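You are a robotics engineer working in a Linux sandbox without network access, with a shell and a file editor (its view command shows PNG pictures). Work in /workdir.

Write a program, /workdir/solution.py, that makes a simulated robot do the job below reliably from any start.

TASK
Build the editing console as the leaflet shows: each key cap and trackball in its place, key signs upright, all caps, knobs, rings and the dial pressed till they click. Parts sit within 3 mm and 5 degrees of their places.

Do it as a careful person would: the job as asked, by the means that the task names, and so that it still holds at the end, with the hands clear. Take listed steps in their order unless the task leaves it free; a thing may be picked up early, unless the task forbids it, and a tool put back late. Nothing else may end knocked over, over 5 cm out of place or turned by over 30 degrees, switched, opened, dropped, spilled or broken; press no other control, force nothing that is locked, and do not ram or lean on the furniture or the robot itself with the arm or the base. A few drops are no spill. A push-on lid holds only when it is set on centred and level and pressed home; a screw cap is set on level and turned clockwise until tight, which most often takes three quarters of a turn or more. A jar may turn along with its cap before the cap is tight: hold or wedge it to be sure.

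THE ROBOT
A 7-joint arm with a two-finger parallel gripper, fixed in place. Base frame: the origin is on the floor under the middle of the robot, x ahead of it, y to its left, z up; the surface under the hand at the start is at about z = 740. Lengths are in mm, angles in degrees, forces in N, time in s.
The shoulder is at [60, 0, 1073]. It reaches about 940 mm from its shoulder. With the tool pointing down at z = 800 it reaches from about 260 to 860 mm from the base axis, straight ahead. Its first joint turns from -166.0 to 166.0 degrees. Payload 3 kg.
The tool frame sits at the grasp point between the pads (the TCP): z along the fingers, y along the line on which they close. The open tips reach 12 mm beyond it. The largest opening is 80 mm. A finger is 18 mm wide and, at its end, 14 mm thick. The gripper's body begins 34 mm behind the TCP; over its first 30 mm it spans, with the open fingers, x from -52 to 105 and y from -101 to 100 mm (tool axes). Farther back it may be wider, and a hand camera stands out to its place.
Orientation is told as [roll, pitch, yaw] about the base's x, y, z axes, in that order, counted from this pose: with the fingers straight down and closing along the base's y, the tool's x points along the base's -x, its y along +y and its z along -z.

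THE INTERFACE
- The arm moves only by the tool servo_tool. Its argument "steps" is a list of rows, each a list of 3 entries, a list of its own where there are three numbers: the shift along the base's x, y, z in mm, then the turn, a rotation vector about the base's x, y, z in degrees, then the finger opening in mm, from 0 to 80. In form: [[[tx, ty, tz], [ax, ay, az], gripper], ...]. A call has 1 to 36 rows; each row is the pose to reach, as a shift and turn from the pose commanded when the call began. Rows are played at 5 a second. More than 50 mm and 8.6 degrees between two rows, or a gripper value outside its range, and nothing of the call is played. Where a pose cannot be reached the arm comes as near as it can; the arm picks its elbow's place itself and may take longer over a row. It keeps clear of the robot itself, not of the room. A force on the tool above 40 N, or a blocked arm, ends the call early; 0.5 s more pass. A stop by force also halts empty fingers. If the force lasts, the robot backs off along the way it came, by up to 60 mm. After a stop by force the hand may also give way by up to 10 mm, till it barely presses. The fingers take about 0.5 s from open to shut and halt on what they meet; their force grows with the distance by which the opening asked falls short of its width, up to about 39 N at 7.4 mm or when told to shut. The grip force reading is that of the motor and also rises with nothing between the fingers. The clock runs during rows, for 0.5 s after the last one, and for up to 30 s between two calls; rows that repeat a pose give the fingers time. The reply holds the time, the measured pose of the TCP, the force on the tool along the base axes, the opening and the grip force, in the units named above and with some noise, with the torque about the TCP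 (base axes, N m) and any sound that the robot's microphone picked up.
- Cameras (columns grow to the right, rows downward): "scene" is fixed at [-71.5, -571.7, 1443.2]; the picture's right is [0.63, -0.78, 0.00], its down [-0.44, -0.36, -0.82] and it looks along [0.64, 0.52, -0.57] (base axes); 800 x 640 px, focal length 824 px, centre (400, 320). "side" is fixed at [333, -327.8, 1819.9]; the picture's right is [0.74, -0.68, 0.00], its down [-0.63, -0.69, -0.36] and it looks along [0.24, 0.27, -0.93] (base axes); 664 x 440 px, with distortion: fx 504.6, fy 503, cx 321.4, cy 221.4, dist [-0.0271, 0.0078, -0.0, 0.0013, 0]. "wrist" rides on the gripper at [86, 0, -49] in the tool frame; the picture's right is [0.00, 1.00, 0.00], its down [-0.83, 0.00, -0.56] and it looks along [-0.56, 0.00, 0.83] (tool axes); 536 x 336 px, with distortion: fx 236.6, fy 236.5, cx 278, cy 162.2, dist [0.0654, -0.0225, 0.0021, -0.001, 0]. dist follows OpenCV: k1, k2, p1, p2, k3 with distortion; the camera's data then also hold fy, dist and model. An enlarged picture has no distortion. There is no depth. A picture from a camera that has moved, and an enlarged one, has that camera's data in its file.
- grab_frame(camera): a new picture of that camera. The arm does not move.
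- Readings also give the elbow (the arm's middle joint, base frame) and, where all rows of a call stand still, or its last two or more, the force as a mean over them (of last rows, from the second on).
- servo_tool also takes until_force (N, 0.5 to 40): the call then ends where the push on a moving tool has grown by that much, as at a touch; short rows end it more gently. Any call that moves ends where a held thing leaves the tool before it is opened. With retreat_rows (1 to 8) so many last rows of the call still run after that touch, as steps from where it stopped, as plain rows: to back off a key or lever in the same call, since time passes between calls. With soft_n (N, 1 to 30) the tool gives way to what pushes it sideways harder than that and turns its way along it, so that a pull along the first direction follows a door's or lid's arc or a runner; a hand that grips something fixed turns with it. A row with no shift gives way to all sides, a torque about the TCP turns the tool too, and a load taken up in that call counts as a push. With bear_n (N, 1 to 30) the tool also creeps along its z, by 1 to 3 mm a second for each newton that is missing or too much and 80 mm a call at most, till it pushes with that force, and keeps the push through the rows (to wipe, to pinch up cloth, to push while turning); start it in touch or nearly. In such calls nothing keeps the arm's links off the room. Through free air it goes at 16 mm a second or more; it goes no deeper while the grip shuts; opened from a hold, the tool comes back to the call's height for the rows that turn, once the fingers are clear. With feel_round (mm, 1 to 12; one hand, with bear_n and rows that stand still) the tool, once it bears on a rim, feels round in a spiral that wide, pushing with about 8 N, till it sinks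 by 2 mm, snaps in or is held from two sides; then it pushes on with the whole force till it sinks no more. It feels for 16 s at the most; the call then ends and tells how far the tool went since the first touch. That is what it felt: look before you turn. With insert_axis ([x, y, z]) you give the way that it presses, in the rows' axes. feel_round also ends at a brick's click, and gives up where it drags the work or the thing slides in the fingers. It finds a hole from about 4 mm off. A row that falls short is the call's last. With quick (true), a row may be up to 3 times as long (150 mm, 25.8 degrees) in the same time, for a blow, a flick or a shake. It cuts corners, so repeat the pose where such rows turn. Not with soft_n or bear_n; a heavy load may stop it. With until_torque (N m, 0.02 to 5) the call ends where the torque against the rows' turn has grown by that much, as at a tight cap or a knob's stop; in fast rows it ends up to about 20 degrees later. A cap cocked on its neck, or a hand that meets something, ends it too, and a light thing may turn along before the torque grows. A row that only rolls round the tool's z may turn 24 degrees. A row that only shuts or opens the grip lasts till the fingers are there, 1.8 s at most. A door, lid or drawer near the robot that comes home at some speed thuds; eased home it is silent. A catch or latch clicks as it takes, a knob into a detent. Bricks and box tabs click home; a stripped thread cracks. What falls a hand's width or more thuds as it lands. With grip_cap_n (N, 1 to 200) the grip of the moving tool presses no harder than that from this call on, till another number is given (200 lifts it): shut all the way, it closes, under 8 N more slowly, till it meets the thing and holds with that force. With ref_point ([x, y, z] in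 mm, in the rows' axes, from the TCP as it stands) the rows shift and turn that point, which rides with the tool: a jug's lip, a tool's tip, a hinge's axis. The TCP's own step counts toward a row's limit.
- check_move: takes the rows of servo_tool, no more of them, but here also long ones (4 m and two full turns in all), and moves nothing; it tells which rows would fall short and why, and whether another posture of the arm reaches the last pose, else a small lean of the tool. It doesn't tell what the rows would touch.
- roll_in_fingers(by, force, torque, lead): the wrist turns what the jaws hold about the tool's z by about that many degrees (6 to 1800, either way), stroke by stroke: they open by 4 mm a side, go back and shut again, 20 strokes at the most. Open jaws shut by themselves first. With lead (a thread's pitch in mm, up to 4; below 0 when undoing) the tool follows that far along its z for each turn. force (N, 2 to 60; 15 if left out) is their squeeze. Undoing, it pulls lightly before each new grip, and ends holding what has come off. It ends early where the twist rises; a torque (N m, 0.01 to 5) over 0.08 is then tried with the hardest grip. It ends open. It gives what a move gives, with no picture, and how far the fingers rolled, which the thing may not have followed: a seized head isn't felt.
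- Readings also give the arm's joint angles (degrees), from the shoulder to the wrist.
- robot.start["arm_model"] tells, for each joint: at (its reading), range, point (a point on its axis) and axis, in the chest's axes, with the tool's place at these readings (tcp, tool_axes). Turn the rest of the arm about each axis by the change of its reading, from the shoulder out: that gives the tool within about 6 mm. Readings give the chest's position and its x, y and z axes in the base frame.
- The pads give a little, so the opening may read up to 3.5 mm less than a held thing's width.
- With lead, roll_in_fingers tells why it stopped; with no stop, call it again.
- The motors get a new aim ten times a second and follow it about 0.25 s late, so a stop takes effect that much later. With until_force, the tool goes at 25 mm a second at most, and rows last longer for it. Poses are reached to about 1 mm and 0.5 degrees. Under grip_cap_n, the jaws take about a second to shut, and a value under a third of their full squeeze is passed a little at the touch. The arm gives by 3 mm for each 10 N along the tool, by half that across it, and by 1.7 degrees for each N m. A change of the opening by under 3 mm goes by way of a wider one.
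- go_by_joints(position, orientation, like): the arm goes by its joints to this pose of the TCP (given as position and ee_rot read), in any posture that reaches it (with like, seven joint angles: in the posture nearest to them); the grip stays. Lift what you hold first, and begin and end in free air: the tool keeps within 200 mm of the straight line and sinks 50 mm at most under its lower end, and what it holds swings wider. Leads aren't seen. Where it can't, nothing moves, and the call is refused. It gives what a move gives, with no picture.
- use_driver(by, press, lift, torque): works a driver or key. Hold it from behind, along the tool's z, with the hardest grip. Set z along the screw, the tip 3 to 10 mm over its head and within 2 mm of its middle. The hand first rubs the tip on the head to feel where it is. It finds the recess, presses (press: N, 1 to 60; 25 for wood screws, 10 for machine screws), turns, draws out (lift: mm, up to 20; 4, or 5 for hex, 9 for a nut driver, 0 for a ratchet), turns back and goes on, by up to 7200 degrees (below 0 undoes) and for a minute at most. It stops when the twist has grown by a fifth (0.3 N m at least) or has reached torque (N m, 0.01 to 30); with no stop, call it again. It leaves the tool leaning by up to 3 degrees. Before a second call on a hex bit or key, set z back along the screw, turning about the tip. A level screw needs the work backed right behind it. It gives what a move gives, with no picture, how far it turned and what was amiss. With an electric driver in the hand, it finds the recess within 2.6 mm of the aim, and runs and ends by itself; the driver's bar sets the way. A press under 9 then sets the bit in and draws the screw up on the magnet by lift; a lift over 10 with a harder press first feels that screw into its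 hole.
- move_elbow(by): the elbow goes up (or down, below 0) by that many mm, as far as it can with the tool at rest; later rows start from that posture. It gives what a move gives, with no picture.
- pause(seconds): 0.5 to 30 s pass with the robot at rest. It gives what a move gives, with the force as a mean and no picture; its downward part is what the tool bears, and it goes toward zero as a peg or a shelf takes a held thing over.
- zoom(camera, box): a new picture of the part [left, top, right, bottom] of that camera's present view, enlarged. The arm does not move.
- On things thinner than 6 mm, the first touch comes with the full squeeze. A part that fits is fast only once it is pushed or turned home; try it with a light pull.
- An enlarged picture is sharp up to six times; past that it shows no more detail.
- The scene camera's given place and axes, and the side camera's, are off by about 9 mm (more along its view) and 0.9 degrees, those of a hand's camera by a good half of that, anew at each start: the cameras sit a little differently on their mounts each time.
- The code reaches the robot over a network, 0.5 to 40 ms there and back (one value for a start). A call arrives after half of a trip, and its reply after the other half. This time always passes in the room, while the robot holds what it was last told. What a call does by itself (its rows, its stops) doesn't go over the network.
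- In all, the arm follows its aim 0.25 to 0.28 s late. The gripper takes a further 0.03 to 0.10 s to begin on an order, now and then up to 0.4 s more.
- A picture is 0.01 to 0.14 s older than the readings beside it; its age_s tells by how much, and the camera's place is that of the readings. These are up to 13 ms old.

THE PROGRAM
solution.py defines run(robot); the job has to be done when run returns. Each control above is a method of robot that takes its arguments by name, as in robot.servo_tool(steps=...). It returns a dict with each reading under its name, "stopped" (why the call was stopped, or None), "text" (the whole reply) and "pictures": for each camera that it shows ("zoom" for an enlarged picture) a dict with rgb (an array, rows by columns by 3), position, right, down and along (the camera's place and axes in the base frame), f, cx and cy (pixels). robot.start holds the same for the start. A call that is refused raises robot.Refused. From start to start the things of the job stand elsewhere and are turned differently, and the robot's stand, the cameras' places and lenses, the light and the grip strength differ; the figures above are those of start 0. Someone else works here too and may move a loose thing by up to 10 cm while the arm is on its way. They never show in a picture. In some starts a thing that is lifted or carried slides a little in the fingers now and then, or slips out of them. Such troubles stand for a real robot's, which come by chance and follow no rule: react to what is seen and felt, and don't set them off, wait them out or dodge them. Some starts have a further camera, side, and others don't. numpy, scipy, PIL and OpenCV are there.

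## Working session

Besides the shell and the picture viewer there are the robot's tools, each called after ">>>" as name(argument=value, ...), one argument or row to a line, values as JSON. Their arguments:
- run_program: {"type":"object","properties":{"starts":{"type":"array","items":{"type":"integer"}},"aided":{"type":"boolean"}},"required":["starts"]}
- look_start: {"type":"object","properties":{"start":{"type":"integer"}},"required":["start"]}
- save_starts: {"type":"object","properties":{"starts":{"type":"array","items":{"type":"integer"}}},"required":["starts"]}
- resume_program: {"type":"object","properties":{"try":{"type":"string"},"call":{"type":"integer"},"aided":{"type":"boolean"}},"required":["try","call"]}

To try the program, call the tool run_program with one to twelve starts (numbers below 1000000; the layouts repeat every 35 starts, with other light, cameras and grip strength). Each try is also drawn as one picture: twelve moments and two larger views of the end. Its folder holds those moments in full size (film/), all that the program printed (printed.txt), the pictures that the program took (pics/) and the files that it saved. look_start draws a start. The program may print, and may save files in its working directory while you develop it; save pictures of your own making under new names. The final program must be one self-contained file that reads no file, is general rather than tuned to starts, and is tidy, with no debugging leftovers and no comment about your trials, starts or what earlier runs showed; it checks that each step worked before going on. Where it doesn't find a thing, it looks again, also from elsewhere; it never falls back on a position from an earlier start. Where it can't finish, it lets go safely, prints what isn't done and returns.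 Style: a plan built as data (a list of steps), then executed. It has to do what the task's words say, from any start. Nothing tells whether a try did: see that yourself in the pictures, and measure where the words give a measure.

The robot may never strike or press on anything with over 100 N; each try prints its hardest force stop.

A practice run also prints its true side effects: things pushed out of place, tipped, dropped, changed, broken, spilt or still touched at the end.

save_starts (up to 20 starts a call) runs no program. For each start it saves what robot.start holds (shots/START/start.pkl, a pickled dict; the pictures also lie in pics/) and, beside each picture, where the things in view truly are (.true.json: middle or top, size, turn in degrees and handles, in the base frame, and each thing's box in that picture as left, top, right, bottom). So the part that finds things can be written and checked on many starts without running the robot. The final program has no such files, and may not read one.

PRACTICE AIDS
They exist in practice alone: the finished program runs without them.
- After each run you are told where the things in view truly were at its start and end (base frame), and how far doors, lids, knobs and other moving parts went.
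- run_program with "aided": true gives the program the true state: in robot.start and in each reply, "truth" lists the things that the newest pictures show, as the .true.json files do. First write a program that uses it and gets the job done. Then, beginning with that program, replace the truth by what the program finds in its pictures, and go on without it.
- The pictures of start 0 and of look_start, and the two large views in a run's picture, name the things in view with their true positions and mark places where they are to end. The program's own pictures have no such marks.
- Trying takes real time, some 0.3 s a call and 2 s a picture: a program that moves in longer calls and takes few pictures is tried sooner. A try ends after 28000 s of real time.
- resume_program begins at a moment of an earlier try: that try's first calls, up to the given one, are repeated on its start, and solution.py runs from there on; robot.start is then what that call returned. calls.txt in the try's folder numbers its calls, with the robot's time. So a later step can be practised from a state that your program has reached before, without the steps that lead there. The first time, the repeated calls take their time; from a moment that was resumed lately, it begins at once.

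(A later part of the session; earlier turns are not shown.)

```bash
cd /workdir && cat src/i_search.py src/j_hand.py
```

```text
# ---------------------------------------------------------------- finding parts in pictures

def attitudes(shape, tilts, step):
    """Rotations of the shape that are tilted by these angles and about a step apart otherwise."""
    if shape is BALL:
        return [np.eye(3)]
    rotations = []
    for tilt in tilts:
        count = max(1, 4 * round(90.0 * np.sin(np.radians(tilt)) / step))
        for bearing in np.arange(count) * 360.0 / count:
            for spin in np.arange(0.0, 90.0, step) if shape is CAP else (0.0,):
                rotations.append(turn_z(bearing) @ turn((0.0, tilt, 0.0)) @ turn_z(spin))
    return rotations


@cache
def ways_to_lie(shape, at_a_step):
    """The height of the shape's middle and its rotations: flat or leaning on a board's edge, and on its side."""
    flat = attitudes(shape, (0.0, 180.0) if shape is BALL_RING else (0.0,), 15.0)
    if shape is BALL:
        return [(shape.radius, flat)]
    if at_a_step:
        tilt = 370.0 / shape.radius
        flat += attitudes(shape, (tilt,), min(1.5 * tilt, 30.0))
    sideways = [turn_z(bearing) @ turn((0.0, 90.0, 0.0)) for bearing in range(0, 180, 15)]
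    return [(shape.height / 2, flat), (shape.width / 2, sideways)]


def fit(shape, pose, views, **options):
    pose = refine(shape, pose, views, **options)
    return Thing(shape, pose, support=np.mean([support(shape, pose, view) ** 0.5 for view in views]) ** 2)


def credit(thing):
    """The thing's support, less something if it stands on its side, which parts seldom do."""
    return thing.support * (1.0 if abs(thing.pose[2, 2]) > 0.6 else 0.85 if thing.shape in (CAP, KNOB) else 0.65)


def overlap(one, other):
    """Whether two things share so much room that only one of them can be there."""
    apart = length(one.place - other.place)
    return apart < one.shape.span + other.shape.span and (
        apart < 8.0 or min(one.distance(other.skin).min(), other.distance(one.skin).min()) < -3.5)


def can_lie_there(thing, obstacles):
    """Whether the thing rests on something, or sits on a place that is meant for its shape."""
    return abs(obstacles.clearance(thing.skin, 5.0)) < 3.5 or any(
        PARTS[step.part][0] is thing.shape and -2.0 < thing.place[2] - step.place[2] < 14.0
        and length(thing.place[:2] - step.place[:2]) < 3.0 for step in PLAN)


def spot_parts(views, area, obstacles):
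    """What may be parts within a rectangle of the bench, going by their outlines and colours."""
    edges = [np.linspace(low, high, int(np.ceil((high - low) / 48.0)) + 1) for low, high in (area[:2], area[2:])]
    for (x0, x1), (y0, y1) in itertools.product(*map(itertools.pairwise, edges)):
        around = grid(np.arange(x0 - 15.0, x1 + 15.0), np.arange(y0 - 15.0, y1 + 15.0), 15.0)
        if min(view.busyness(around) for view in views) < 15.0:
            continue
        floors = floor_height(around)
        levels = np.unique(np.r_[floors.ravel(), floors.min() + 4.5 * (np.ptp(floors) > 0)])
        if floors.max() == PANEL_TOP:
            levels = np.r_[levels, PANEL_TOP + 5.0, PANEL_TOP - 10.0]
        plane = grid(np.arange(x0, x1, 0.9), np.arange(y0, y1, 0.9), 0.0).reshape(-1, 3)
        for shape in PART_SHAPES:
            for height, rotations in ways_to_lie(shape, len(levels) > 1):
                scan = Scan(views, np.concatenate([plane + (level + height) * UP for level in levels]))
                likeness, pose = scan.best(shape, rotations)[0]
                if likeness > 0.42 and (BARE_BENCH.clearance(pose[None, :3, 3], 5.0) > 2.0):
                    thing = fit(shape, pose, views, reaches=(2.5, 2.0, 1.5, 1.0))
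                    thing.misfits = colour_misfits(thing, views)
                    if credit(thing) > 0.33 and min(thing.misfits.values()) < 2.0 and can_lie_there(thing, obstacles):
                        yield thing


def pin_down(thing, views, obstacles):
    """The best fit of the thing's shape near its supposed pose in close views, or None."""
    shape = thing.shape
    coarse = [view.reduced(26.0 / (shape.span + 4.0) / view.scale(thing.place)) for view in views]
    steps = np.arange(-7.0, 7.1, 1.0)
    scan = Scan(coarse, thing.place + np.array(list(itertools.product(steps, repeat=3))))
    poses = [thing.pose] + [pose for _, rotations in ways_to_lie(shape, True)
                            for _, pose in scan.best(shape, rotations, 2)]
    best = None
    for thorough in (False, True):
        if thorough:
            poses = [pose for _, pose in scan.best(shape, attitudes(shape, range(10, 91, 10), 13.0), 12)]
        for pose in poses:
            found = fit(shape, refine(shape, pose, coarse, (2.5, 2.0, 1.5)), views, reaches=(1.5, 1.0, 0.7, 0.5))
            if can_lie_there(found, obstacles) and (best is None or found.support > best.support):
                best = found
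        if best and best.support > (0.55 if abs(best.pose[2, 2]) > 0.995 else 0.8):
            break
    if best and (shape is BALL or abs(best.pose[2, 2]) > (0.985 if shape is DIAL else 0.997)):
        best.pose = pose_of(best.place, turn(-lean_of(best.pose[:3, 2] * np.sign(best.pose[2, 2]))) @ best.pose[:3, :3])
        best = fit(shape, best.pose, views, reaches=(0.7, 0.5), freedom=(1, 1, 1, 0, 0, shape is CAP))
    if best and not within(CONSOLE, best.place):
        best.pose = shifted(best.pose, -BARE_BENCH.clearance(best.skin) * UP)
    return best


def recognise(thing, views, obstacles):
    """The shape and pose that close views show at a supposed part's place, or None."""
    fits = [pin_down(thing, views, obstacles)]
    if fits[0] is None or fits[0].support < 0.62:
        foot = np.r_[thing.place[:2], thing.skin[:, 2].min()]
        fits += [pin_down(Thing(shape, pose_of(foot + shape.height / 2 * UP)), views, obstacles)
                 for shape in PART_SHAPES if shape is not thing.shape]
    DEBUG("shapes", [round(f.support, 2) if f else None for f in fits])
    return max((found for found in fits if found and credit(found) > 0.45), key=credit, default=None)


def identify(thing, views, names):
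    """Gives the thing one of the names and finds which way up it is. Returns whether the views leave no doubt."""
    thing.misfits = {name: misfit for name, misfit in colour_misfits(thing, views).items() if name in names}
    if thing.name in thing.misfits and within(CONSOLE, thing.place):  # the glossy panel is a poor gauge of colour
        thing.misfits[thing.name] *= 0.5
    thing.name = min(thing.misfits, key=thing.misfits.get)
    poses = sorted((thing.pose, thing.pose @ OVERTURN), key=lambda pose: -pose[2, 2])
    if thing.shape is BALL_RING:
        poses.sort(key=lambda pose: -sum(support(thing.shape, pose, view) for view in views))
    if thing.shape in (BALL, *RINGS):
        thing.pose = poses[0]
        return True
    faces = [top_faces(thing.shape, pose, views) for pose in poses]
    holes = np.array([mark_likeness(side, HOLE) for side in faces])
    if thing.shape is not CAP:
        thing.pose = poses[np.argmax([0.3 - hole if side else 0.0 for side, hole in zip(faces, holes)])]
        DEBUG("holes", holes)
        return holes.max() > 0.5 or all(faces) or thing.pose[2, 2] > 0.6
    signs, names, poses = zip(*(read_sign(pose, views, thing.misfits) for pose in poses))
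    votes = np.maximum(signs, 0.3) - np.maximum(holes, 0.3)
    top = np.argmax(votes)
    thing.name, thing.pose = names[top], poses[top]
    DEBUG("sign", names, np.array(signs), holes)
    return max(signs[top], holes[1 - top]) > 0.6 and np.ptp(votes) > 0.08


def pose_in_hand(part, view):
    """Where a held part sits between the pads. Its supposed pose stands unless the view speaks against it."""
    shape, freedom, reaches = part.shape, (1, 1, 1, 0, part.shape is not BALL, 0), (1.0, 0.7, 0.5, 0.4)
    near = max((fit(shape, shifted(part.pose, z * UP), [view], reaches=reaches, freedom=(0, 1, 1, 0, 0, 0))
                for z in (-0.8, 0.8)), key=lambda thing: thing.support)
    coarse = [view.reduced(40.0 / (shape.span + 4.0) / view.scale(part.place))]
    rotations = [turn((0.0, pitch, 0.0)) @ part.pose[:3, :3] for pitch in ((0,) if shape is BALL else range(-40, 41, 4))]
    ray = unit((part.place - view.eye) * (1, 0, 1))
    across = np.arange(-14.0, 14.1, 0.4)[:, None] * np.cross(ray, (0.0, 1.0, 0.0))
    guesses = [guess for depth in range(-12, 13, 2)
               for guess in Scan(coarse, part.place + depth * ray + across).best(shape, rotations, 3)]
    fits = [fit(shape, refine(shape, pose, coarse, (1.5, 1.0), freedom), [view], reaches=reaches, freedom=freedom)
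            for _, pose in sorted(guesses, key=lambda guess: -guess[0])[:12]]

    def belief(thing):
        change = length((thing.place - part.place)[::2]) + 0.2 * angle_between(thing.pose[:3, 2], part.pose[:3, 2])
        return thing.support + 0.1 * (thing is near) - 0.008 * change

    best = max([near, *fits], key=belief)
    slid = best.support > 0.3 and (best is not near or abs(best.place[2] - part.place[2]) > 1.5)
    DEBUG("in hand", *[f"{t.place - part.place} {wrapped(pitch_of(t.pose) - pitch_of(part.pose)):.1f} s={t.support:.2f};" for t in (near, max(fits, key=belief))], "SLID" if slid else "", KEEP("held", part, [view]))
    return pose_of(best.place * (1, 0, 1), best.pose[:3, :3]) if slid else part.pose


# ---------------------------------------------------------------- planning grasps

TIGHT, ROOMY = 1.3, 5.0  # the margins that the fingers must have and that they should have
PITCH_RANGE = (-30.0, 48.0)  # how far the hand leans at the table, with the camera's side down and up
HOVER = 100.0


@cache
def hand_points(opening, margin):
    """Points on the fingers, the gripper's body, the camera and the wrist, in the tool frame."""
    points = []
    for z in (13.0, 9.0, 4.0, -3.0, -12.0, -22.0, -34.0):
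        half, thick = 9.0 + margin, 14.0 + margin + 0.26 * (12.0 - z)
        for x, y in itertools.product(np.linspace(-half, half, 5), np.linspace(0.0, thick, 4)):
            if z == 13.0 or abs(x) == half or y == thick:
                points += [(x, opening / 2 + y, z), (x, -opening / 2 - y, z)]
    margin *= 2.0
    xs, ys = np.linspace(-52.0 - margin, 34.0 + margin, 7), np.linspace(-101.0 - margin, 101.0 + margin, 15)
    for x, y in itertools.product(xs, ys):
        points.append((x, y, margin - (46.0 if x < -45.0 else 37.0)))
        if x in xs[[0, -1]] or y in ys[[0, -1]]:
            points += [(x, y, -70.0), (x, y, -105.0)]
    for x, z in ((72.0, -56.0), (88.0, -50.0), (105.0, -54.0), (122.0, -75.0), (105.0, -95.0), (70.0, -120.0)):
        points += [(x + margin, y, z) for y in (-14.0 - margin, 0.0, 14.0 + margin)]
    spokes = circle(np.arange(16) * np.pi / 8)
    return np.concatenate([points, *((85.0 + margin) * spokes + z * UP for z in (-150.0, -210.0, -280.0))])


@cache
def wrist_points(margin):
    """Points on the wrist joint, which juts out to one side, with its axis as z."""
    spokes = circle(np.arange(20) * np.pi / 10)
    return np.concatenate([(52.0 + 2.0 * margin) * spokes + z * UP for z in np.linspace(-55.0, 132.0 + margin, 10)])


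def wrist_pose(tool, shoulder):
    """The pose of the wrist joint, for an arm that has its elbow up."""
    axis, flange = tool[:3, 2], apply(tool, (0.0, 0.0, -207.0))
    inward = unit(shoulder - flange)
    for _ in range(3):
        span = shoulder - flange - 88.0 * inward
        along = min(392.0, (length(span) ** 2 + 392.8 ** 2 - 326.6 ** 2) / (2 * length(span)))
        span = unit(span)
        forearm = along * span + np.sqrt(392.8 ** 2 - along ** 2) * unit(UP - span[2] * span)
        inward = unit(forearm - (forearm @ axis) * axis)
        inward *= np.sign(inward @ span)
    return pose_of(flange + 88.0 * inward, np.column_stack([axis, inward, np.cross(axis, inward)]))


@dataclass
class Grasp:
    tool: np.ndarray  # the tool's pose on the bench
    held: np.ndarray  # the part's pose in the tool frame
    opening: float
    square: bool  # by the flanks, as is needed to fit the part; any other grasp serves only to move it


def pitch_of(held):
    """How far the hand leans, with the camera's side up, when the part that it holds is upright."""
    return heading((-held[2, 2], held[0, 2]))


def landing(held):
    """How best to set a held part down: the hand's pitch, the part's tilt at rest, and how far it topples."""
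    pitch = pitch_of(held)
    for tilt, most in ((0.0, 43.0), (90.0, 20.0), (180.0, 180.0)):
        wanted = pitch - np.copysign(tilt, pitch)
        allowed = np.clip(wanted, *PITCH_RANGE)
        if abs(wanted - allowed) <= most:
            return allowed, tilt, abs(wanted - allowed)


def backed_off(tool, distance):
    """The tool drawn upward, but not along the line on which the fingers close."""
    return shifted(tool, distance * unit(UP - tool[2, 1] * tool[:3, 1]))


def closing_lines(part):
    """Yields hand attitudes for a part, the turn that the closing fingers give it, and whether they take it squarely."""
    for spin in np.arange(0.0, 360.0, 90.0 if part.shape is CAP else 15.0):
        line = part.pose[:3, :3] @ turn_z(spin)[:, 1]
        slope = 90.0 - angle_between(line, UP)
        for levelling in {0.0, np.clip(slope, -12.0, 12.0) * (abs(slope) > 3.0)} if abs(slope) < 35.0 else ():
            yield (turn_z(heading(line) - 90.0) @ turn((slope - levelling, 0.0, 0.0)),
                   levelling * unit(np.cross(UP, line)), True)
    if part.shape is CAP or part.pose[2, 2] < 0.9:
        yield from ((turn_z(yaw), np.zeros(3), False) for yaw in np.arange(0.0, 360.0, 15.0))


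def holds(shape, attitude):
    """Places for a part's middle between the pads, each with a cost for a weak hold."""
    skin = shape.skin @ attitude.T
    offsets = grid((0.0, -3.0, 3.0, -6.0, 6.0), np.arange(5.5, 16.5, 1.5), 0.0).reshape(-1, 3)[:, [0, 2, 1]]
    shares = 1.0
    for side in (skin[:, 1], -skin[:, 1]):
        touching = skin[side > side.max() - 0.6] + offsets[:, None]
        margins = 12.0 - np.maximum(np.abs(touching[..., 0]), touching[..., 2])
        shares = np.minimum(shares, np.clip(margins / 3.0, 0.0, 1.0).mean(axis=1))
    return [(50.0 * (1.0 - share) ** 2 + 0.15 * offset[0] ** 2 + 0.2 * offset[2], offset)
            for share, offset in zip(shares, offsets) if share > (0.9 if shape is BALL else 0.24)]


def all_grasps(part):
    """Ways to take a part, each with a cost."""
    for hand, nudge, square in closing_lines(part):
        for pitch in np.arange(-36.0, 55.0, 6.0):
            rotation = hand @ turn((0.0, pitch, 0.0)) @ TOOL_DOWN
            attitude = TOOL_DOWN if part.shape is BALL else rotation.T @ turn(nudge) @ part.pose[:3, :3]
            _, tilt, topple = landing(attitude)
            rights_it = square and tilt <= (90.0 if part.pose[2, 2] < -0.4 else 0.0)
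            cost = 0.15 * abs(pitch_of(attitude)) + 0.3 * (topple + length(nudge)) if rights_it else 60.0
            width = np.ptp(part.shape.skin @ attitude[1]).round()
            for (weakness, offset), gap in itertools.product(holds(part.shape, attitude), (9.0, 5.0)):
                yield (cost + 0.1 * abs(pitch) + weakness + 1.5 * (9.0 - gap),
                       Grasp(pose_of(part.place - rotation @ offset, rotation), pose_of(offset, attitude),
                             width + gap, square))


class Planner:
    """Chooses grasps and places to let go at, among the parts as they lie now."""

    SET_ASIDE_COST = 18.0

    def __init__(self, arm, parts):
        self.arm, self.parts, self.obstacles = arm, parts, Obstacles(parts)
        self.shoulder, self.yaw = arm.shoulder, arm.yaw_of(arm.pose)

    def room(self, tool, opening, margin=TIGHT):
        """0 if the hand has this margin all round, else less."""
        return min(self.obstacles.clearance(apply(tool, hand_points(opening, margin))),
                   self.obstacles.clearance(apply(wrist_pose(tool, self.shoulder), wrist_points(margin))))

    def fits(self, tool, opening):
        """Whether the hand can come down to this pose."""
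        return (self.arm.spare_reach(tool) >= 0.0 and self.room(tool, opening) >= 0.0
                and all(self.room(backed_off(tool, up), opening) >= 0.0 for up in (12.0, 30.0, 70.0)))

    def awkwardness(self, tool, opening):
        """A cost for a hand that is cramped or an arm that is strained."""
        return self.arm.strain(tool) - 1.5 * self.room(shifted(tool, -1.8 * UP), opening, ROOMY)

    def turning(self, tool):
        return 0.015 * abs(self.arm.yaw_of(tool) - self.yaw)

    def seatings(self, shape, held, place, slack):
        """Yields the tool poses that bring a held part upright to its place, with so much slack for the fingertips."""
        for yaw in (0.0,) if shape is CAP else np.arange(0.0, 360.0, 15.0):
            tool = pose_of(place, turn_z(yaw)) @ inverse(held)
            if abs(pitch_of(held)) < 22.0 + 3.0 * slack and self.fits(shifted(tool, slack * UP), shape.width + 5.0):
                yield tool

    def seating(self, shape, held, place):
        return min(self.seatings(shape, held, place, 2.0), default=None,
                   key=lambda tool: self.awkwardness(tool, shape.width + 5.0) + self.turning(tool))

    def grasps(self, part, place=None):
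        """Yields the grasps that the hand has room for, the best first; one that serves the place is better."""
        serves, waiting = {}, []
        for order, (cost, grasp) in enumerate(sorted(all_grasps(part), key=lambda entry: entry[0])):
            while waiting and waiting[0][0] <= cost:
                yield heapq.heappop(waiting)[2]
            if self.fits(grasp.tool, grasp.opening):
                key = tuple(grasp.held[:3, 0 if part.shape is CAP else 2:].round(2).ravel())
                if key not in serves:
                    serves[key] = place is None or (
                        grasp.square and next(self.seatings(part.shape, grasp.held, place, -0.3), None) is not None)
                cost += self.awkwardness(grasp.tool, grasp.opening) + self.turning(grasp.tool)
                heapq.heappush(waiting, (cost + self.SET_ASIDE_COST * (not serves[key]), order, grasp))
        yield from (grasp for _, _, grasp in sorted(waiting))

    def free_spots(self, shape, near, away_from=None):
        """Level places with room for the fingers all round a part, the handiest first."""
        spots = grid(np.arange(-240.0, 130.0, 15.0), np.arange(-300.0, 310.0, 15.0), 0.0).reshape(-1, 3)
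        spots = spots[~within(CONSOLE, spots, 20.0)]
        spots[:, 2] = floor_height(spots)
        costs = 0.4 * length(spots - near) + 0.3 * length(spots) + np.abs(length(spots - self.shoulder) - 620.0)
        disc = np.concatenate([circle(np.arange(24) * np.pi / 12) * r for r in np.arange(shape.span + 32.0, 0.0, -8.0)])
        for spot in spots[np.argsort(costs)]:
            if (np.ptp(floor_height(spot + disc)) == 0 and self.obstacles.clearance(spot + disc + 3.0 * UP) >= 0.0
                    and (away_from is None or length(spot - away_from) > 130.0)):
                yield spot

    def set_downs(self, load, pitch, opening, spot):
        """The tool poses of this pitch that set a held part down at the spot, the best first."""
        tools = []
        for yaw in np.arange(0.0, 360.0, 20.0):
            tool = pose_of(spot, turn_z(yaw) @ turn((0.0, pitch, 0.0)) @ TOOL_DOWN)
            points = apply(tool, np.r_[load.skin, hand_points(opening, TIGHT)])
            tools.append(shifted(tool, (spot[2] + 0.1 - points[:, 2].min()) * UP))
        outward = unit((spot - self.shoulder)[:2])
        return sorted((tool for tool in tools if self.fits(tool, opening)),
                      key=lambda tool: self.turning(tool) + 8.0 * abs(tool[:2, 2] @ outward))

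    def ways(self, goal, opening, load):
        """Yields waypoints through free air to the goal, for a hand with a load of points."""
        start = self.arm.pose
        middle = 0.15 * self.shoulder
        for roundabout, height in itertools.product((False, True), (HOVER, 140.0, 190.0, 250.0, 320.0)):
            ends = [shifted(pose, max(0.0, height - pose[2, 3]) * UP) for pose in (start, goal)]
            stops = [pose_of((*middle[:2], pose[2, 3]), pose[:3, :3]) for pose in ends if roundabout]
            way = [ends[0], *stops, ends[1]]
            poses = [pose for a, b in itertools.pairwise(way) for pose in self.arm.between(a, b, 25.0)]
            slack = min(0.0, self.room(start, opening, ROOMY), self.room(goal, opening, ROOMY)) * (height > 300.0)
            if all(self.arm.spare_reach(pose) > -5.0 and self.room(pose, opening, ROOMY) >= slack
                   and self.obstacles.clearance(apply(pose, load), 8.0) >= 8.0 for pose in poses):
                yield way[int(start[2, 3] >= height):] + [goal] * int(goal[2, 3] < height)
```

```bash
cd /workdir && cat src/k_eyes.py src/l_job.py; cat t_job.py build.py dv.py
```

```text
# ---------------------------------------------------------------- moving about and looking

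CUBE = np.array(list(itertools.product((-1.0, 1.0), repeat=3)))
MAIN_AREAS = [(x, x + 185.0, y, y + 280.0) for k, x in enumerate((-300.0, -115.0, 70.0))
              for y in (-420.0, -140.0, 140.0)[::(-1) ** k]]
OUTER_AREAS = [(255.0, 400.0, 270.0, 470.0), (-300.0, -115.0, 420.0, 660.0), (-115.0, 70.0, 400.0, 480.0),
               (70.0, 255.0, 400.0, 480.0), *((-410.0, -300.0, y, y + 280.0) for y in (-420.0, -140.0, 140.0))]


class Scout:
    """Takes the hand about the bench and keeps track of the parts."""

    def __init__(self, arm, camera):
        self.arm, self.camera = arm, camera
        self.parts = []
        self.last_seen = {}
        self.drift = np.eye(4)  # how far the console has slid on the bench

    @property
    def wanted(self):
        """The names of the parts that are yet to be fitted."""
        return Counter(step.part for step in PLAN) - Counter(part.name for part in self.parts if part.fitted)

    def planner(self, *spared):
        return Planner(self.arm, [part for part in self.parts if part not in spared])

    def travel(self, goal, opening=None, load=np.zeros((1, 3)), then=()):
        """Goes to a pose, if a way leads there and on to the further poses. Returns whether it went."""
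        opening = self.arm.opening if opening is None else opening
        self.arm.untwist()
        planner = self.planner()
        for way in itertools.islice(planner.ways(goal, round(max(opening, self.arm.width)), load), 0, 8, 5):
            poses = self.arm.through([*way, *then])
            easy = all(pose[2, 2] < -0.96 and self.arm.strain(pose) < 3.0 for pose in poses)
            if easy or self.arm.reaches(poses):
                self.arm.opening = opening
                arrived = self.arm.move(*way)
                self.arm.raise_elbow()
                return arrived
        return False

    def view(self, points):
        """A view of the points that knows what the fingers and the large things hide."""
        middle = self.arm.width / 2 + 12.0
        fingers = [(self.arm.pose @ pose_of((0.0, y, -14.0)), np.array((9.5, 10.2, 26.5))) for y in (-middle, middle)]
        return self.camera.view(points, fingers + SCREENS)

    def look(self, place, radius, dislike):
        """A close view of a place, from the direction that is least disliked and quickly reached."""
        planner, start = self.planner(), self.arm.pose
        sideways = np.cross(unit((place - planner.shoulder) * (1, 1, 0)), UP)
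        rays = [turn((side, -slant, 0.0)) @ UP for side in (-28.0, 0.0, 28.0) for slant in (12.0, 26.0, 40.0)]
        choices = []
        for swing, lean in itertools.product(range(-300, 301, 30), (0.0, 20.0, 35.0)):
            rotation = tool_rotation(planner.yaw + swing, lean * sideways)
            if abs(self.arm.yaw_of(pose_of(place, rotation)) - planner.yaw - swing) > 1.0:
                continue
            for ray, distance in itertools.product(rays, (200.0, 260.0, 330.0)):
                direction = -rotation @ ray
                tool = self.camera.tool_pose(place + distance * direction, rotation)
                effort = max(abs(swing) / 8.0, length(tool[:3, 3] - start[:3, 3]) / 45.0)
                effort += self.arm.strain(tool) + 0.2 * lean
                choices.append((effort + 0.07 * distance + dislike(direction), tool, direction))
        for _, tool, direction in sorted(choices, key=lambda choice: choice[0]):
            sight = place + np.arange(45.0, 200.0, 15.0)[:, None] * direction
            if (tool[2, 3] >= HOVER and self.arm.spare_reach(tool) > 10.0 and BARE_BENCH.clearance(sight, 15.0) >= 15.0
                    and planner.room(tool, 80.0, ROOMY) >= 0.0 and self.travel(tool, 80.0)):
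                return self.view(place + 0.8 * radius * CUBE)
        raise Trouble("the camera cannot get a view of the place")

    def look_twice(self, place, radius):
        first = self.look(place, radius, lambda direction: 0.3 * abs(angle_between(direction, UP) - 38.0))
        return [first, self.look(place, radius, lambda direction: 0.05 * angle_between(direction, UP)
                                 + 0.5 * max(0.0, 48.0 - angle_between(direction, first.eye - place)))]

    def survey(self, area, sought=None):
        """Looks at a rectangle of the bench from two sides and brings the list of parts in it up to date."""
        x0, x1, y0, y1 = area
        middle = np.array(((x0 + x1) / 2, (y0 + y1) / 2, 15.0))
        views = []
        for side in sorted((-135.0, 135.0), key=lambda y: abs(middle[1] + y - self.arm.pose[1, 3])):
            eye = np.array((0.8 * middle[0] - 100.0, 0.95 * middle[1] + side, 390.0))
            outward = unit((eye - self.arm.shoulder) * (1, 1, 0))
            for shift in sorted(range(-300, 301, 20), key=abs):
                pitch = 24.0 - heading((380.0, middle[0] - eye[0] - shift * outward[0]))
                tool = self.camera.tool_pose(eye + shift * outward, tool_rotation(0.0, (0.0, pitch, 0.0)))
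                if self.arm.spare_reach(tool) > 10.0 and self.travel(tool, 80.0):
                    views.append(self.view(grid((x0 - 28.0, x1 + 28.0), (y0 - 28.0, y1 + 28.0), 15.0)))
                    break
        if len(views) < 2:
            return
        spotted = [thing for thing in spot_parts(views, area, Obstacles([part for part in self.parts if part.fitted]))
                   if sought in thing.misfits or not within(CONSOLE, thing.place)]
        DEBUG("survey", area, len(spotted), KEEP("survey", area, views))
        kept = [part for part in self.parts if part.fitted or not within(area, part.place)
                or (part.name and min(support(part.shape, part.pose, view) for view in views) > 0.3)]
        self.parts = []
        for thing in sorted(kept + spotted, reverse=True, key=lambda t: (t.fitted, bool(t.name), credit(t))):
            rival = next((other for other in self.parts if overlap(thing, other)), None)
            if thing.fitted or rival is None:
                self.parts.append(thing)
            elif not rival.name:
                rival.misfits = {name: misfit + 1.0 for name, misfit in thing.misfits.items()} | rival.misfits

    def examine(self, thing, sought=""):
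        """Looks closely at a supposed part. Returns the part that is there, named and measured, or None."""
        reach = thing.shape.span + 12.0
        views = self.look_twice(thing.place, reach)
        self.parts.remove(thing)
        obstacles = Obstacles([part for part in self.parts if part.name and not overlap(part, thing)])
        part = recognise(thing, views, obstacles)
        DEBUG("examine", SAY(thing), "->", SAY(part), KEEP("examine", thing, views))
        names = [name for name in self.wanted if part and PARTS[name][0] is part.shape]
        if not names:
            return None
        part.name = sought
        sure = identify(part, views, names)
        for face in (part.pose[:3, 2], -part.pose[:3, 2]):
            if not sure and face[2] > -0.6:
                views.append(self.look(part.place, reach, lambda direction: 0.6 * angle_between(direction, face)))
                part.pose = (pin_down(part, views, obstacles) or part).pose
                sure = identify(part, views, names)
        DEBUG("is", SAY(part), sure, len(views), KEEP("identify", part, views))
        if not (sure or abs(part.pose[2, 2]) < 0.6 or part.support > 0.7) or part.misfits[part.name] > 3.0:
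            return None
        part.clicked = thing.clicked
        self.note(part)
        return part

    def note(self, part):
        self.parts = [other for other in self.parts if other.fitted or not overlap(part, other)] + [part]
        self.last_seen[part.name] = part.place

    def glance(self, part):
        """The part as one view from where the hand is shows it near its supposed pose, or None."""
        view = self.view(part.place + (part.shape.span + 6.0) * CUBE)
        seen = fit(part.shape, part.pose, [view], reaches=(2.0, 1.5, 1.0, 0.7, 0.5),
                   freedom=(1, 1, 0, 0, 0, part.shape is not BALL))
        DEBUG("sees", part.name, seen.place - part.place, angle_between(seen.pose[:3, 0], part.pose[:3, 0]), seen.support, KEEP("sees", part, [view]))
        if seen.support < 0.35 or length(seen.place - part.place) > 2.5:
            return None
        seen.name = part.name
        identify(seen, [view], self.wanted)
        return seen

    def sits_at(self, part, step, high=2.0):
        """Whether the step's part is centred on its place, the right way round, and at most so high above it."""
        pose = inverse(self.drift @ pose_of(step.place)) @ part.pose
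        return (part.name == step.part and length(pose[:2, 3]) < 2.5 and -2.5 < pose[2, 3] < high
                and (part.shape is BALL or pose[2, 2] > 0.98) and (part.shape is not CAP or abs(heading(pose[:, 0])) < 4.0))

    def track_console(self):
        view = self.look(COLOUR_BARS.mean(axis=0), 115.0, lambda direction: angle_between(direction, (-0.3, 0.0, 1.0)))
        drift = console_drift(view, self.drift)
        DEBUG("drift", None if drift is None else (drift[:2, 3], heading(drift[:, 0])), KEEP("drift", None, [view]))
        self.drift = self.drift if drift is None else drift

    def find(self, name):
        """The loose part of this name, freshly measured. The search spreads from where it was last seen."""
        areas = MAIN_AREAS + OUTER_AREAS
        while True:
            suspects = [part for part in self.parts
                        if not part.fitted and part.name in ("", name) and part.misfits.get(name, 9.0) < 3.0]
            if name not in self.last_seen:
                likeliest = max(suspects, key=lambda part: credit(part) - 0.2 * part.misfits[name], default=None)
                self.last_seen[name] = likeliest.place if likeliest else np.array((600.0, 600.0, 0.0))
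            near = self.last_seen[name][:2]
            leads = [(length(near - part.place[:2]), part) for part in suspects]
            leads += [(length(near - np.clip(near, area[::2], area[1::2])) + 100.0, area) for area in areas]
            if not leads:
                raise Missing(f"the {name} was not found")
            lead = min(leads, key=lambda entry: entry[0])[1]
            if lead in areas:
                areas.remove(lead)
                self.survey(lead, name)
            elif (part := self.examine(lead, name)) and part.name == name:
                self.parts = [other for other in self.parts if other.name or not within(CONSOLE, other.place)]
                return part


# ---------------------------------------------------------------- handling parts

APPROACH = 32.0  # the last stretch down to a part or a place, which the hand covers slowly
TOUCH = 5.0
TRIES = 12


def same_pose(one, other):
    return length(one[:3, 3] - other[:3, 3]) < 8.0 and length(turn_vector(one[:3, :3] @ other[:3, :3].T)) < 14.0


class Fitter:
    """Picks parts up, sets them down and fits them."""

    def __init__(self, scout):
        self.scout, self.arm = scout, scout.arm
        self.load = None  # the part in the fingers, with its pose in the tool frame
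        self.square = False  # whether the load is held by its flanks
        self.failed_grasps = []
        self.doubted = np.zeros(3)  # a place where a part was missed at a glance, and was then looked at again
        self.console_shaken = False

    def withdraw(self):
        pose = self.arm.pose
        if pose[2, 3] < HOVER:
            self.arm.move(backed_off(pose, max(HOVER + 3.0 - pose[2, 3], APPROACH)))

    def let_go(self, gap):
        """Opens the fingers and rises."""
        part, self.load = self.load, None
        part.pose = self.arm.pose @ part.pose
        self.scout.note(part)
        self.arm.grip(max(self.arm.width + 1.0, part.shape.width * self.square) + gap, rise=1.0)
        self.withdraw()

    def approach(self, part, place):
        """Brings the open hand over the part. Returns the grasp, or None if the hand has room for none."""
        for grasp in self.scout.planner(part).grasps(part, place):
            if not any(same_pose(grasp.tool, tool) for tool in self.failed_grasps):
                if self.scout.travel(backed_off(grasp.tool, APPROACH), grasp.opening, then=[grasp.tool]):
                    return grasp
                self.failed_grasps.append(grasp.tool)
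        return None

    def pick_up(self, part, place=None):
        """Takes the part, in a way that serves the place if it can. Returns False if there is no room to take it."""
        grasp = self.approach(part, place)
        if grasp is None:
            return False
        DEBUG("grasp", grasp.held[:3, 3], "pitch", pitch_of(grasp.held), lean_and_yaw(grasp.tool[:3, :3]), grasp.opening)
        self.arm.settle(backed_off(grasp.tool, 23.0))
        if length(part.place - self.doubted) > 3.0 and self.scout.glance(part) is None:
            self.doubted = part.place
            raise Trouble(f"the {part.name} has moved")
        self.failed_grasps.append(grasp.tool)
        if self.arm.feel(grasp.tool, force=TOUCH) and length(self.arm.pose[:3, 3] - grasp.tool[:3, 3]) > 3.0:
            raise Trouble(f"the hand met something above the {part.name}")
        self.arm.grip(0.0)
        if not 8.0 < self.arm.width < grasp.opening - 2.0:
            self.arm.grip(grasp.opening)
            raise Trouble(f"the fingers did not get hold of the {part.name}")
        self.failed_grasps.pop()
        self.scout.parts.remove(part)
        part.pose = pose_of(apply(inverse(self.arm.pose), part.place) * (1, 0, 1), grasp.held[:3, :3])
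        self.load, self.square, part.clicked = part, grasp.square, False
        return True

    def measure_load(self):
        load = self.load
        if self.arm.width < 8.0:
            raise Trouble(f"the {load.name} has slipped out of the fingers")
        self.square = self.square and -4.8 < self.arm.width - load.shape.width < 1.5
        if self.square:
            view = self.scout.view(apply(self.arm.pose, load.place + (load.shape.span + 4.0) * CUBE))
            load.pose = pose_in_hand(load, view.seen_from(self.arm.pose))

    def set_aside(self, away_from=None):
        """Sets the load down on a free spot, as nearly upright as the hand can lean."""
        planner, load, start = self.scout.planner(), self.load, self.arm.pose
        pitch = landing(load.pose if self.square else inverse(start))[0]
        for spot in planner.free_spots(load.shape, start[:3, 3], away_from):
            for tool in planner.set_downs(load, pitch, round(self.arm.width + 12.0), spot)[:2]:
                if self.scout.travel(shifted(tool, 20.0 * UP), load=load.skin, then=[tool]):
                    DEBUG("aside", spot, self.square, landing(load.pose), lean_and_yaw(tool[:3, :3]))
                    if not self.arm.feel(shifted(tool, 3.0 * UP), force=4.0):
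                        self.arm.feel(shifted(tool, -2.0 * UP), force=3.0, stride=0.8)
                    self.let_go(9.0)
                    return
        raise Trouble(f"there is no room to set the {load.name} down")

    def make_room(self, part):
        """Checks on the parts round one that cannot be taken, and moves the nearest of them away."""
        others = [other for other in self.scout.parts if other is not part and not other.fitted]
        for other in sorted(others, key=lambda other: other.distance(part.skin).min()):
            if other.distance(part.skin).min() > 110.0:
                break
            if other not in self.scout.parts or (other := self.scout.examine(other)) is None:
                return
            if self.pick_up(other):
                self.set_aside(away_from=part.place)
                return
        self.failed_grasps.clear()
        raise Trouble(f"the hand cannot get at the {part.name}")

    def press(self, force):
        """Bears down, then eases off gently: a hand that springs back would pull the part off again."""
        self.arm.bear(force, 7)
        self.arm.bear(3.0, 3)

    def hover(self, step):
        """Brings the load over its place. Returns the tool pose that seats it, or None if it is not held fit for that."""
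        load, planner = self.load, self.scout.planner()
        tool = planner.seating(load.shape, load.pose, step.aim) if self.square else None
        if tool is None or not self.scout.travel(shifted(tool, APPROACH * UP), load=load.skin, then=[tool]):
            return None
        self.measure_load()
        tool = self.scout.planner().seating(load.shape, load.pose, step.aim) if self.square else None
        if tool is not None and not same_pose(self.arm.pose, shifted(tool, APPROACH * UP)):
            self.arm.move(shifted(tool, APPROACH * UP))
        return None if tool is None else self.scout.drift @ tool

    def insert(self, step):
        """Puts the load into its place and presses it. Returns whether it went in."""
        arm = self.arm
        if (tool := self.hover(step)) is None:
            return False
        arm.settle(shifted(tool, 15.0 * UP))
        arm.clicked = False
        arm.feel(shifted(tool, -3.0 * UP * bool(step.push)), force=TOUCH, stride=3.0)
        DEBUG("touch", arm.pose[:3, 3] - tool[:3, 3])
        if not step.push:
            return arm.pose[2, 3] < tool[2, 3] + 8.0
        if arm.pose[2, 3] > tool[2, 3] + 2.8:
            self.console_shaken = True
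            arm.bear(9.0, 2, feel_round=4.0)
            DEBUG("FELT", arm.pose[:3, 3] - tool[:3, 3], arm.reply["stopped"])
        if arm.clicked or arm.pose[2, 3] < tool[2, 3] + 4.5:
            self.press(step.push)
            DEBUG("pressed", arm.clicked, arm.pose[:3, 3] - tool[:3, 3])
        return arm.clicked or arm.pose[2, 3] < tool[2, 3] + 2.8

    def press_home(self, part, step):
        """Presses on the part with the fingertips. Returns whether it clicked, or is as deep as only a click takes it."""
        opening = 37.0 if part.shape in RINGS else 0.0
        planner = self.scout.planner(part)
        top = apply(self.scout.drift, step.place) + (part.shape.height / 2 + 12.0) * UP
        tools = [pose_of(top, tool_rotation(yaw)) for yaw in range(0, 360, 30)]
        for tool in sorted(tools, key=lambda tool: planner.awkwardness(tool, opening) + planner.turning(tool)):
            if self.scout.travel(shifted(tool, APPROACH * UP), opening, then=[tool]):
                self.arm.settle(shifted(tool, 15.0 * UP))
                self.arm.clicked, self.console_shaken = False, True
                if self.arm.feel(shifted(tool, -4.0 * UP), force=TOUCH, stride=3.0):
                    self.press(step.push + 8.0)
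                depth = tool[2, 3] - self.arm.pose[2, 3]
                DEBUG("PRESSED HOME", self.arm.clicked, self.arm.pose[:3, 3] - tool[:3, 3])
                self.withdraw()
                return self.arm.clicked or -0.6 < depth < 2.0
        return False

    def attempt(self, step):
        """Brings a step nearer to its end. Returns whether it is done."""
        scout = self.scout
        if self.console_shaken:
            self.console_shaken = False
            scout.track_console()
        part = scout.find(step.part)
        if scout.sits_at(part, step, high=12.0 if step.push else 2.0):
            if step.push and not (part.clicked and scout.sits_at(part, step)):
                part.clicked = self.press_home(part, step)
                return False
        elif not self.pick_up(part, step.aim):
            self.make_room(part)
            return False
        elif not self.insert(step):
            self.set_aside()
            return False
        else:
            self.let_go(5.0)
            part.pose, part.clicked = scout.drift @ pose_of(step.place), self.arm.clicked
            seen = scout.glance(part)
            self.console_shaken |= seen is None or length(seen.place - part.place) > (0.9 if step.push else 2.0)
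            if not (seen and scout.sits_at(seen, step) and (part.clicked or not step.push)):
                return False
        part.pose, part.fitted = pose_of(step.place), True
        return True

    def recover(self):
        """Leaves the hand empty and above the parts, whatever went wrong."""
        if self.load and self.arm.width > 8.0:
            with contextlib.suppress(Trouble):
                self.withdraw()
                self.set_aside()
        if self.load and self.arm.width > 8.0:
            self.arm.feel(shifted(self.arm.pose, -self.arm.pose[2, 3] * UP), force=4.0)
            self.let_go(9.0)
        if self.load:
            self.scout.last_seen[self.load.name], self.load = self.arm.pose[:3, 3], None
        self.withdraw()

    def carry_out(self, step):
        reason = f"the {step.part} would not go into its place"
        for _ in range(TRIES):
            try:
                if self.attempt(step):
                    del self.scout.last_seen[step.part]
                    return
                DEBUG("AGAIN", step.part)
            except Missing:
                raise
            except Trouble as trouble:
                DEBUG("TROUBLE", trouble)
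                reason = str(trouble)
                self.recover()
        raise Trouble(reason)


def run(robot):
    cv2.setNumThreads(1)
    arm = Arm(robot)
    scout = Scout(arm, HandCamera(arm))
    fitter = Fitter(scout)
    waiting = list(PLAN)
    try:
        find_console(arm, scout.camera)
        for area in MAIN_AREAS:
            scout.survey(area)
        while waiting:
            fitter.carry_out(waiting[0])
            DEBUG("DONE", waiting[0].part)
            waiting.pop(0)
    except (Trouble, robot.Refused) as trouble:
        print(f"Stopped: {trouble}. Not fitted: {', '.join(step.part for step in waiting)}.")
    else:
        print("The console is built.")
    with contextlib.suppress(Trouble, robot.Refused):
        arm.move(shifted(arm.pose, max(0.0, 220.0 - arm.pose[2, 3]) * UP))
_run=run
def run(robot):
    robot=Tap(robot); _fc=find_console
    def fc(arm,cam): _fc(arm,cam); KEPT.append((0,'frame',(arm.frame,cam.mount,arm.base_shoulder),[])); EXTRA(arm,cam)
    _run.__globals__['find_console']=fc
    try: _run(robot)
    finally:
        print('; '.join(l.replace('TROUBLE the ','')[:48] for l in LOG if 'TROUBLE' in l)[:300], *[f'{k}={n}' for k in ('AGAIN','FELT','PRESSED HOME',"'pop",'thud','leant','UNTWIST','move_elbow',' at its end') if (n:=sum(k in l for l in LOG))]); robot.done()
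def EXTRA(arm,cam): pass
import glob,sys,re,ast
def text(debug=True):
    s=''.join(open(f).read() for f in sorted(glob.glob('/workdir/src/*.py')))
    if not debug:
        L=s.split('\n');drop=set()
        for n in ast.walk(ast.parse(s)):
            if isinstance(n,ast.Expr) and isinstance(n.value,ast.Call) and getattr(n.value.func,'id','')=='DEBUG': drop|=set(range(n.lineno-1,n.end_lineno))
        s='\n'.join(l for i,l in enumerate(L) if i not in drop)
        return s.rstrip()+'\n'
    return s+'\n'+open('/workdir/devlog.py').read()
if __name__=='__main__':
    open('/workdir/lib.py','w').write(text())
    if len(sys.argv)>1:
        s=text(False) if sys.argv[1]=='final' else text()+open(sys.argv[1]).read()
        compile(s,'solution.py','exec'); open('/workdir/solution.py','w').write(s)
from lib import *
import lib,glob,json
from mont import mont
def V(p): return View(p,p['pose'],getattr(lib,'SCREENS',()))
def draw(view,items,zoom=1,crop=None):
    im=cv2.resize(view.rgb.astype(np.uint8)[...,::-1],None,fx=zoom,fy=zoom,interpolation=cv2.INTER_CUBIC)
    for it in items:
        sh,pose=it[:2]
        for u,v in seen_outline(sh,pose,view,2)[1]: cv2.circle(im,(int(round((u+.5)*zoom-.5)),int(round((v+.5)*zoom-.5))),1,(0,255,0),-1)
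        if len(it)>2:
            u,v=(view.project(pose[:3,3])*zoom).clip(-999,9999).astype(int); cv2.putText(im,it[2],(u+12,v-12),0,.45,(0,255,255),1)
    if crop is not None:
        P,h=crop; u,v=view.project(P)*zoom; h=int(h*view.scale(P)*zoom); im=cv2.resize(cv2.getRectSubPix(im,(2*h,2*h),(float(u),float(v))),(250,250),interpolation=cv2.INTER_AREA)
    return im
def truth(s,frame):
    th={}
    for f in glob.glob(f'shots/{s%35}/pics/*.true.json'):
        for t in json.load(open(f))['things']: th[(t['name'],tuple(t['centre']))]=t
    return [(t['name'],apply(inverse(frame),t['centre']),wrapped(t['yaw']-heading(frame[:,0])),t['tilt']) for t in th.values()]
def V(p): return View(p,p['pose'],list(p.get('screens',[]))+lib.SCREENS)
def show(run,idx,out='v/k.png',size=300,outline=True):
    K=pickle.load(open(f'runs/{run}/kept.pkl','rb')); ims=[]
    for i in idx:
        n,kind,what,vs=K[i]
        for p in vs:
            v=V(p)
            if isinstance(what,tuple) and len(what)==3 and isinstance(what[2],str):
                sh=PART_SHAPES[what[0]]; im=draw(v,[(sh,what[1])] if outline else [],2); u,w=v.project(what[1][:3,3])*2; h=int((sh.span+10)*v.scale(what[1][:3,3])*2)
                im=cv2.resize(cv2.getRectSubPix(im,(2*h,2*h),(float(u),float(w))),(size,size),interpolation=cv2.INTER_AREA)
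            else: im=cv2.resize(draw(v,[]),(size,size))
            cv2.putText(im,f'#{i} {kind}',(4,14),0,.45,(0,255,255),1); ims.append(im)
    cols=min(len(ims),1500//size)
    while len(ims)%cols: ims.append(np.zeros_like(ims[0]))
    cv2.imwrite(out,np.vstack([np.hstack(ims[i:i+cols]) for i in range(0,len(ims),cols)]))
def VH(p): return View(p,p['pose'],[(a,np.array((9.5,10.2,26.5))) for a,b in p['screens']])
def held(run):
    K=pickle.load(open(f'runs/{run}/kept.pkl','rb'))
    for i,(n,k,w,vs) in enumerate(K):
        if k=='held': yield i,Thing(PART_SHAPES[w[0]],w[1],name=w[2]),VH(vs[0])
import re
def joints(run):
    out=[]
    for l in open(f'runs/{run}/log.txt'):
        m=re.match(r'\[(\d+)\]\s+> (\w+).* t ([\d.]+) (\[[^]]*\]) (\[[^]]*\]).* q (\[[^]]*\])',l)
        if m: out.append([int(m[1]),*eval(m[4]),*eval(m[5]),*eval(m[6])])
    return np.array(out)
```

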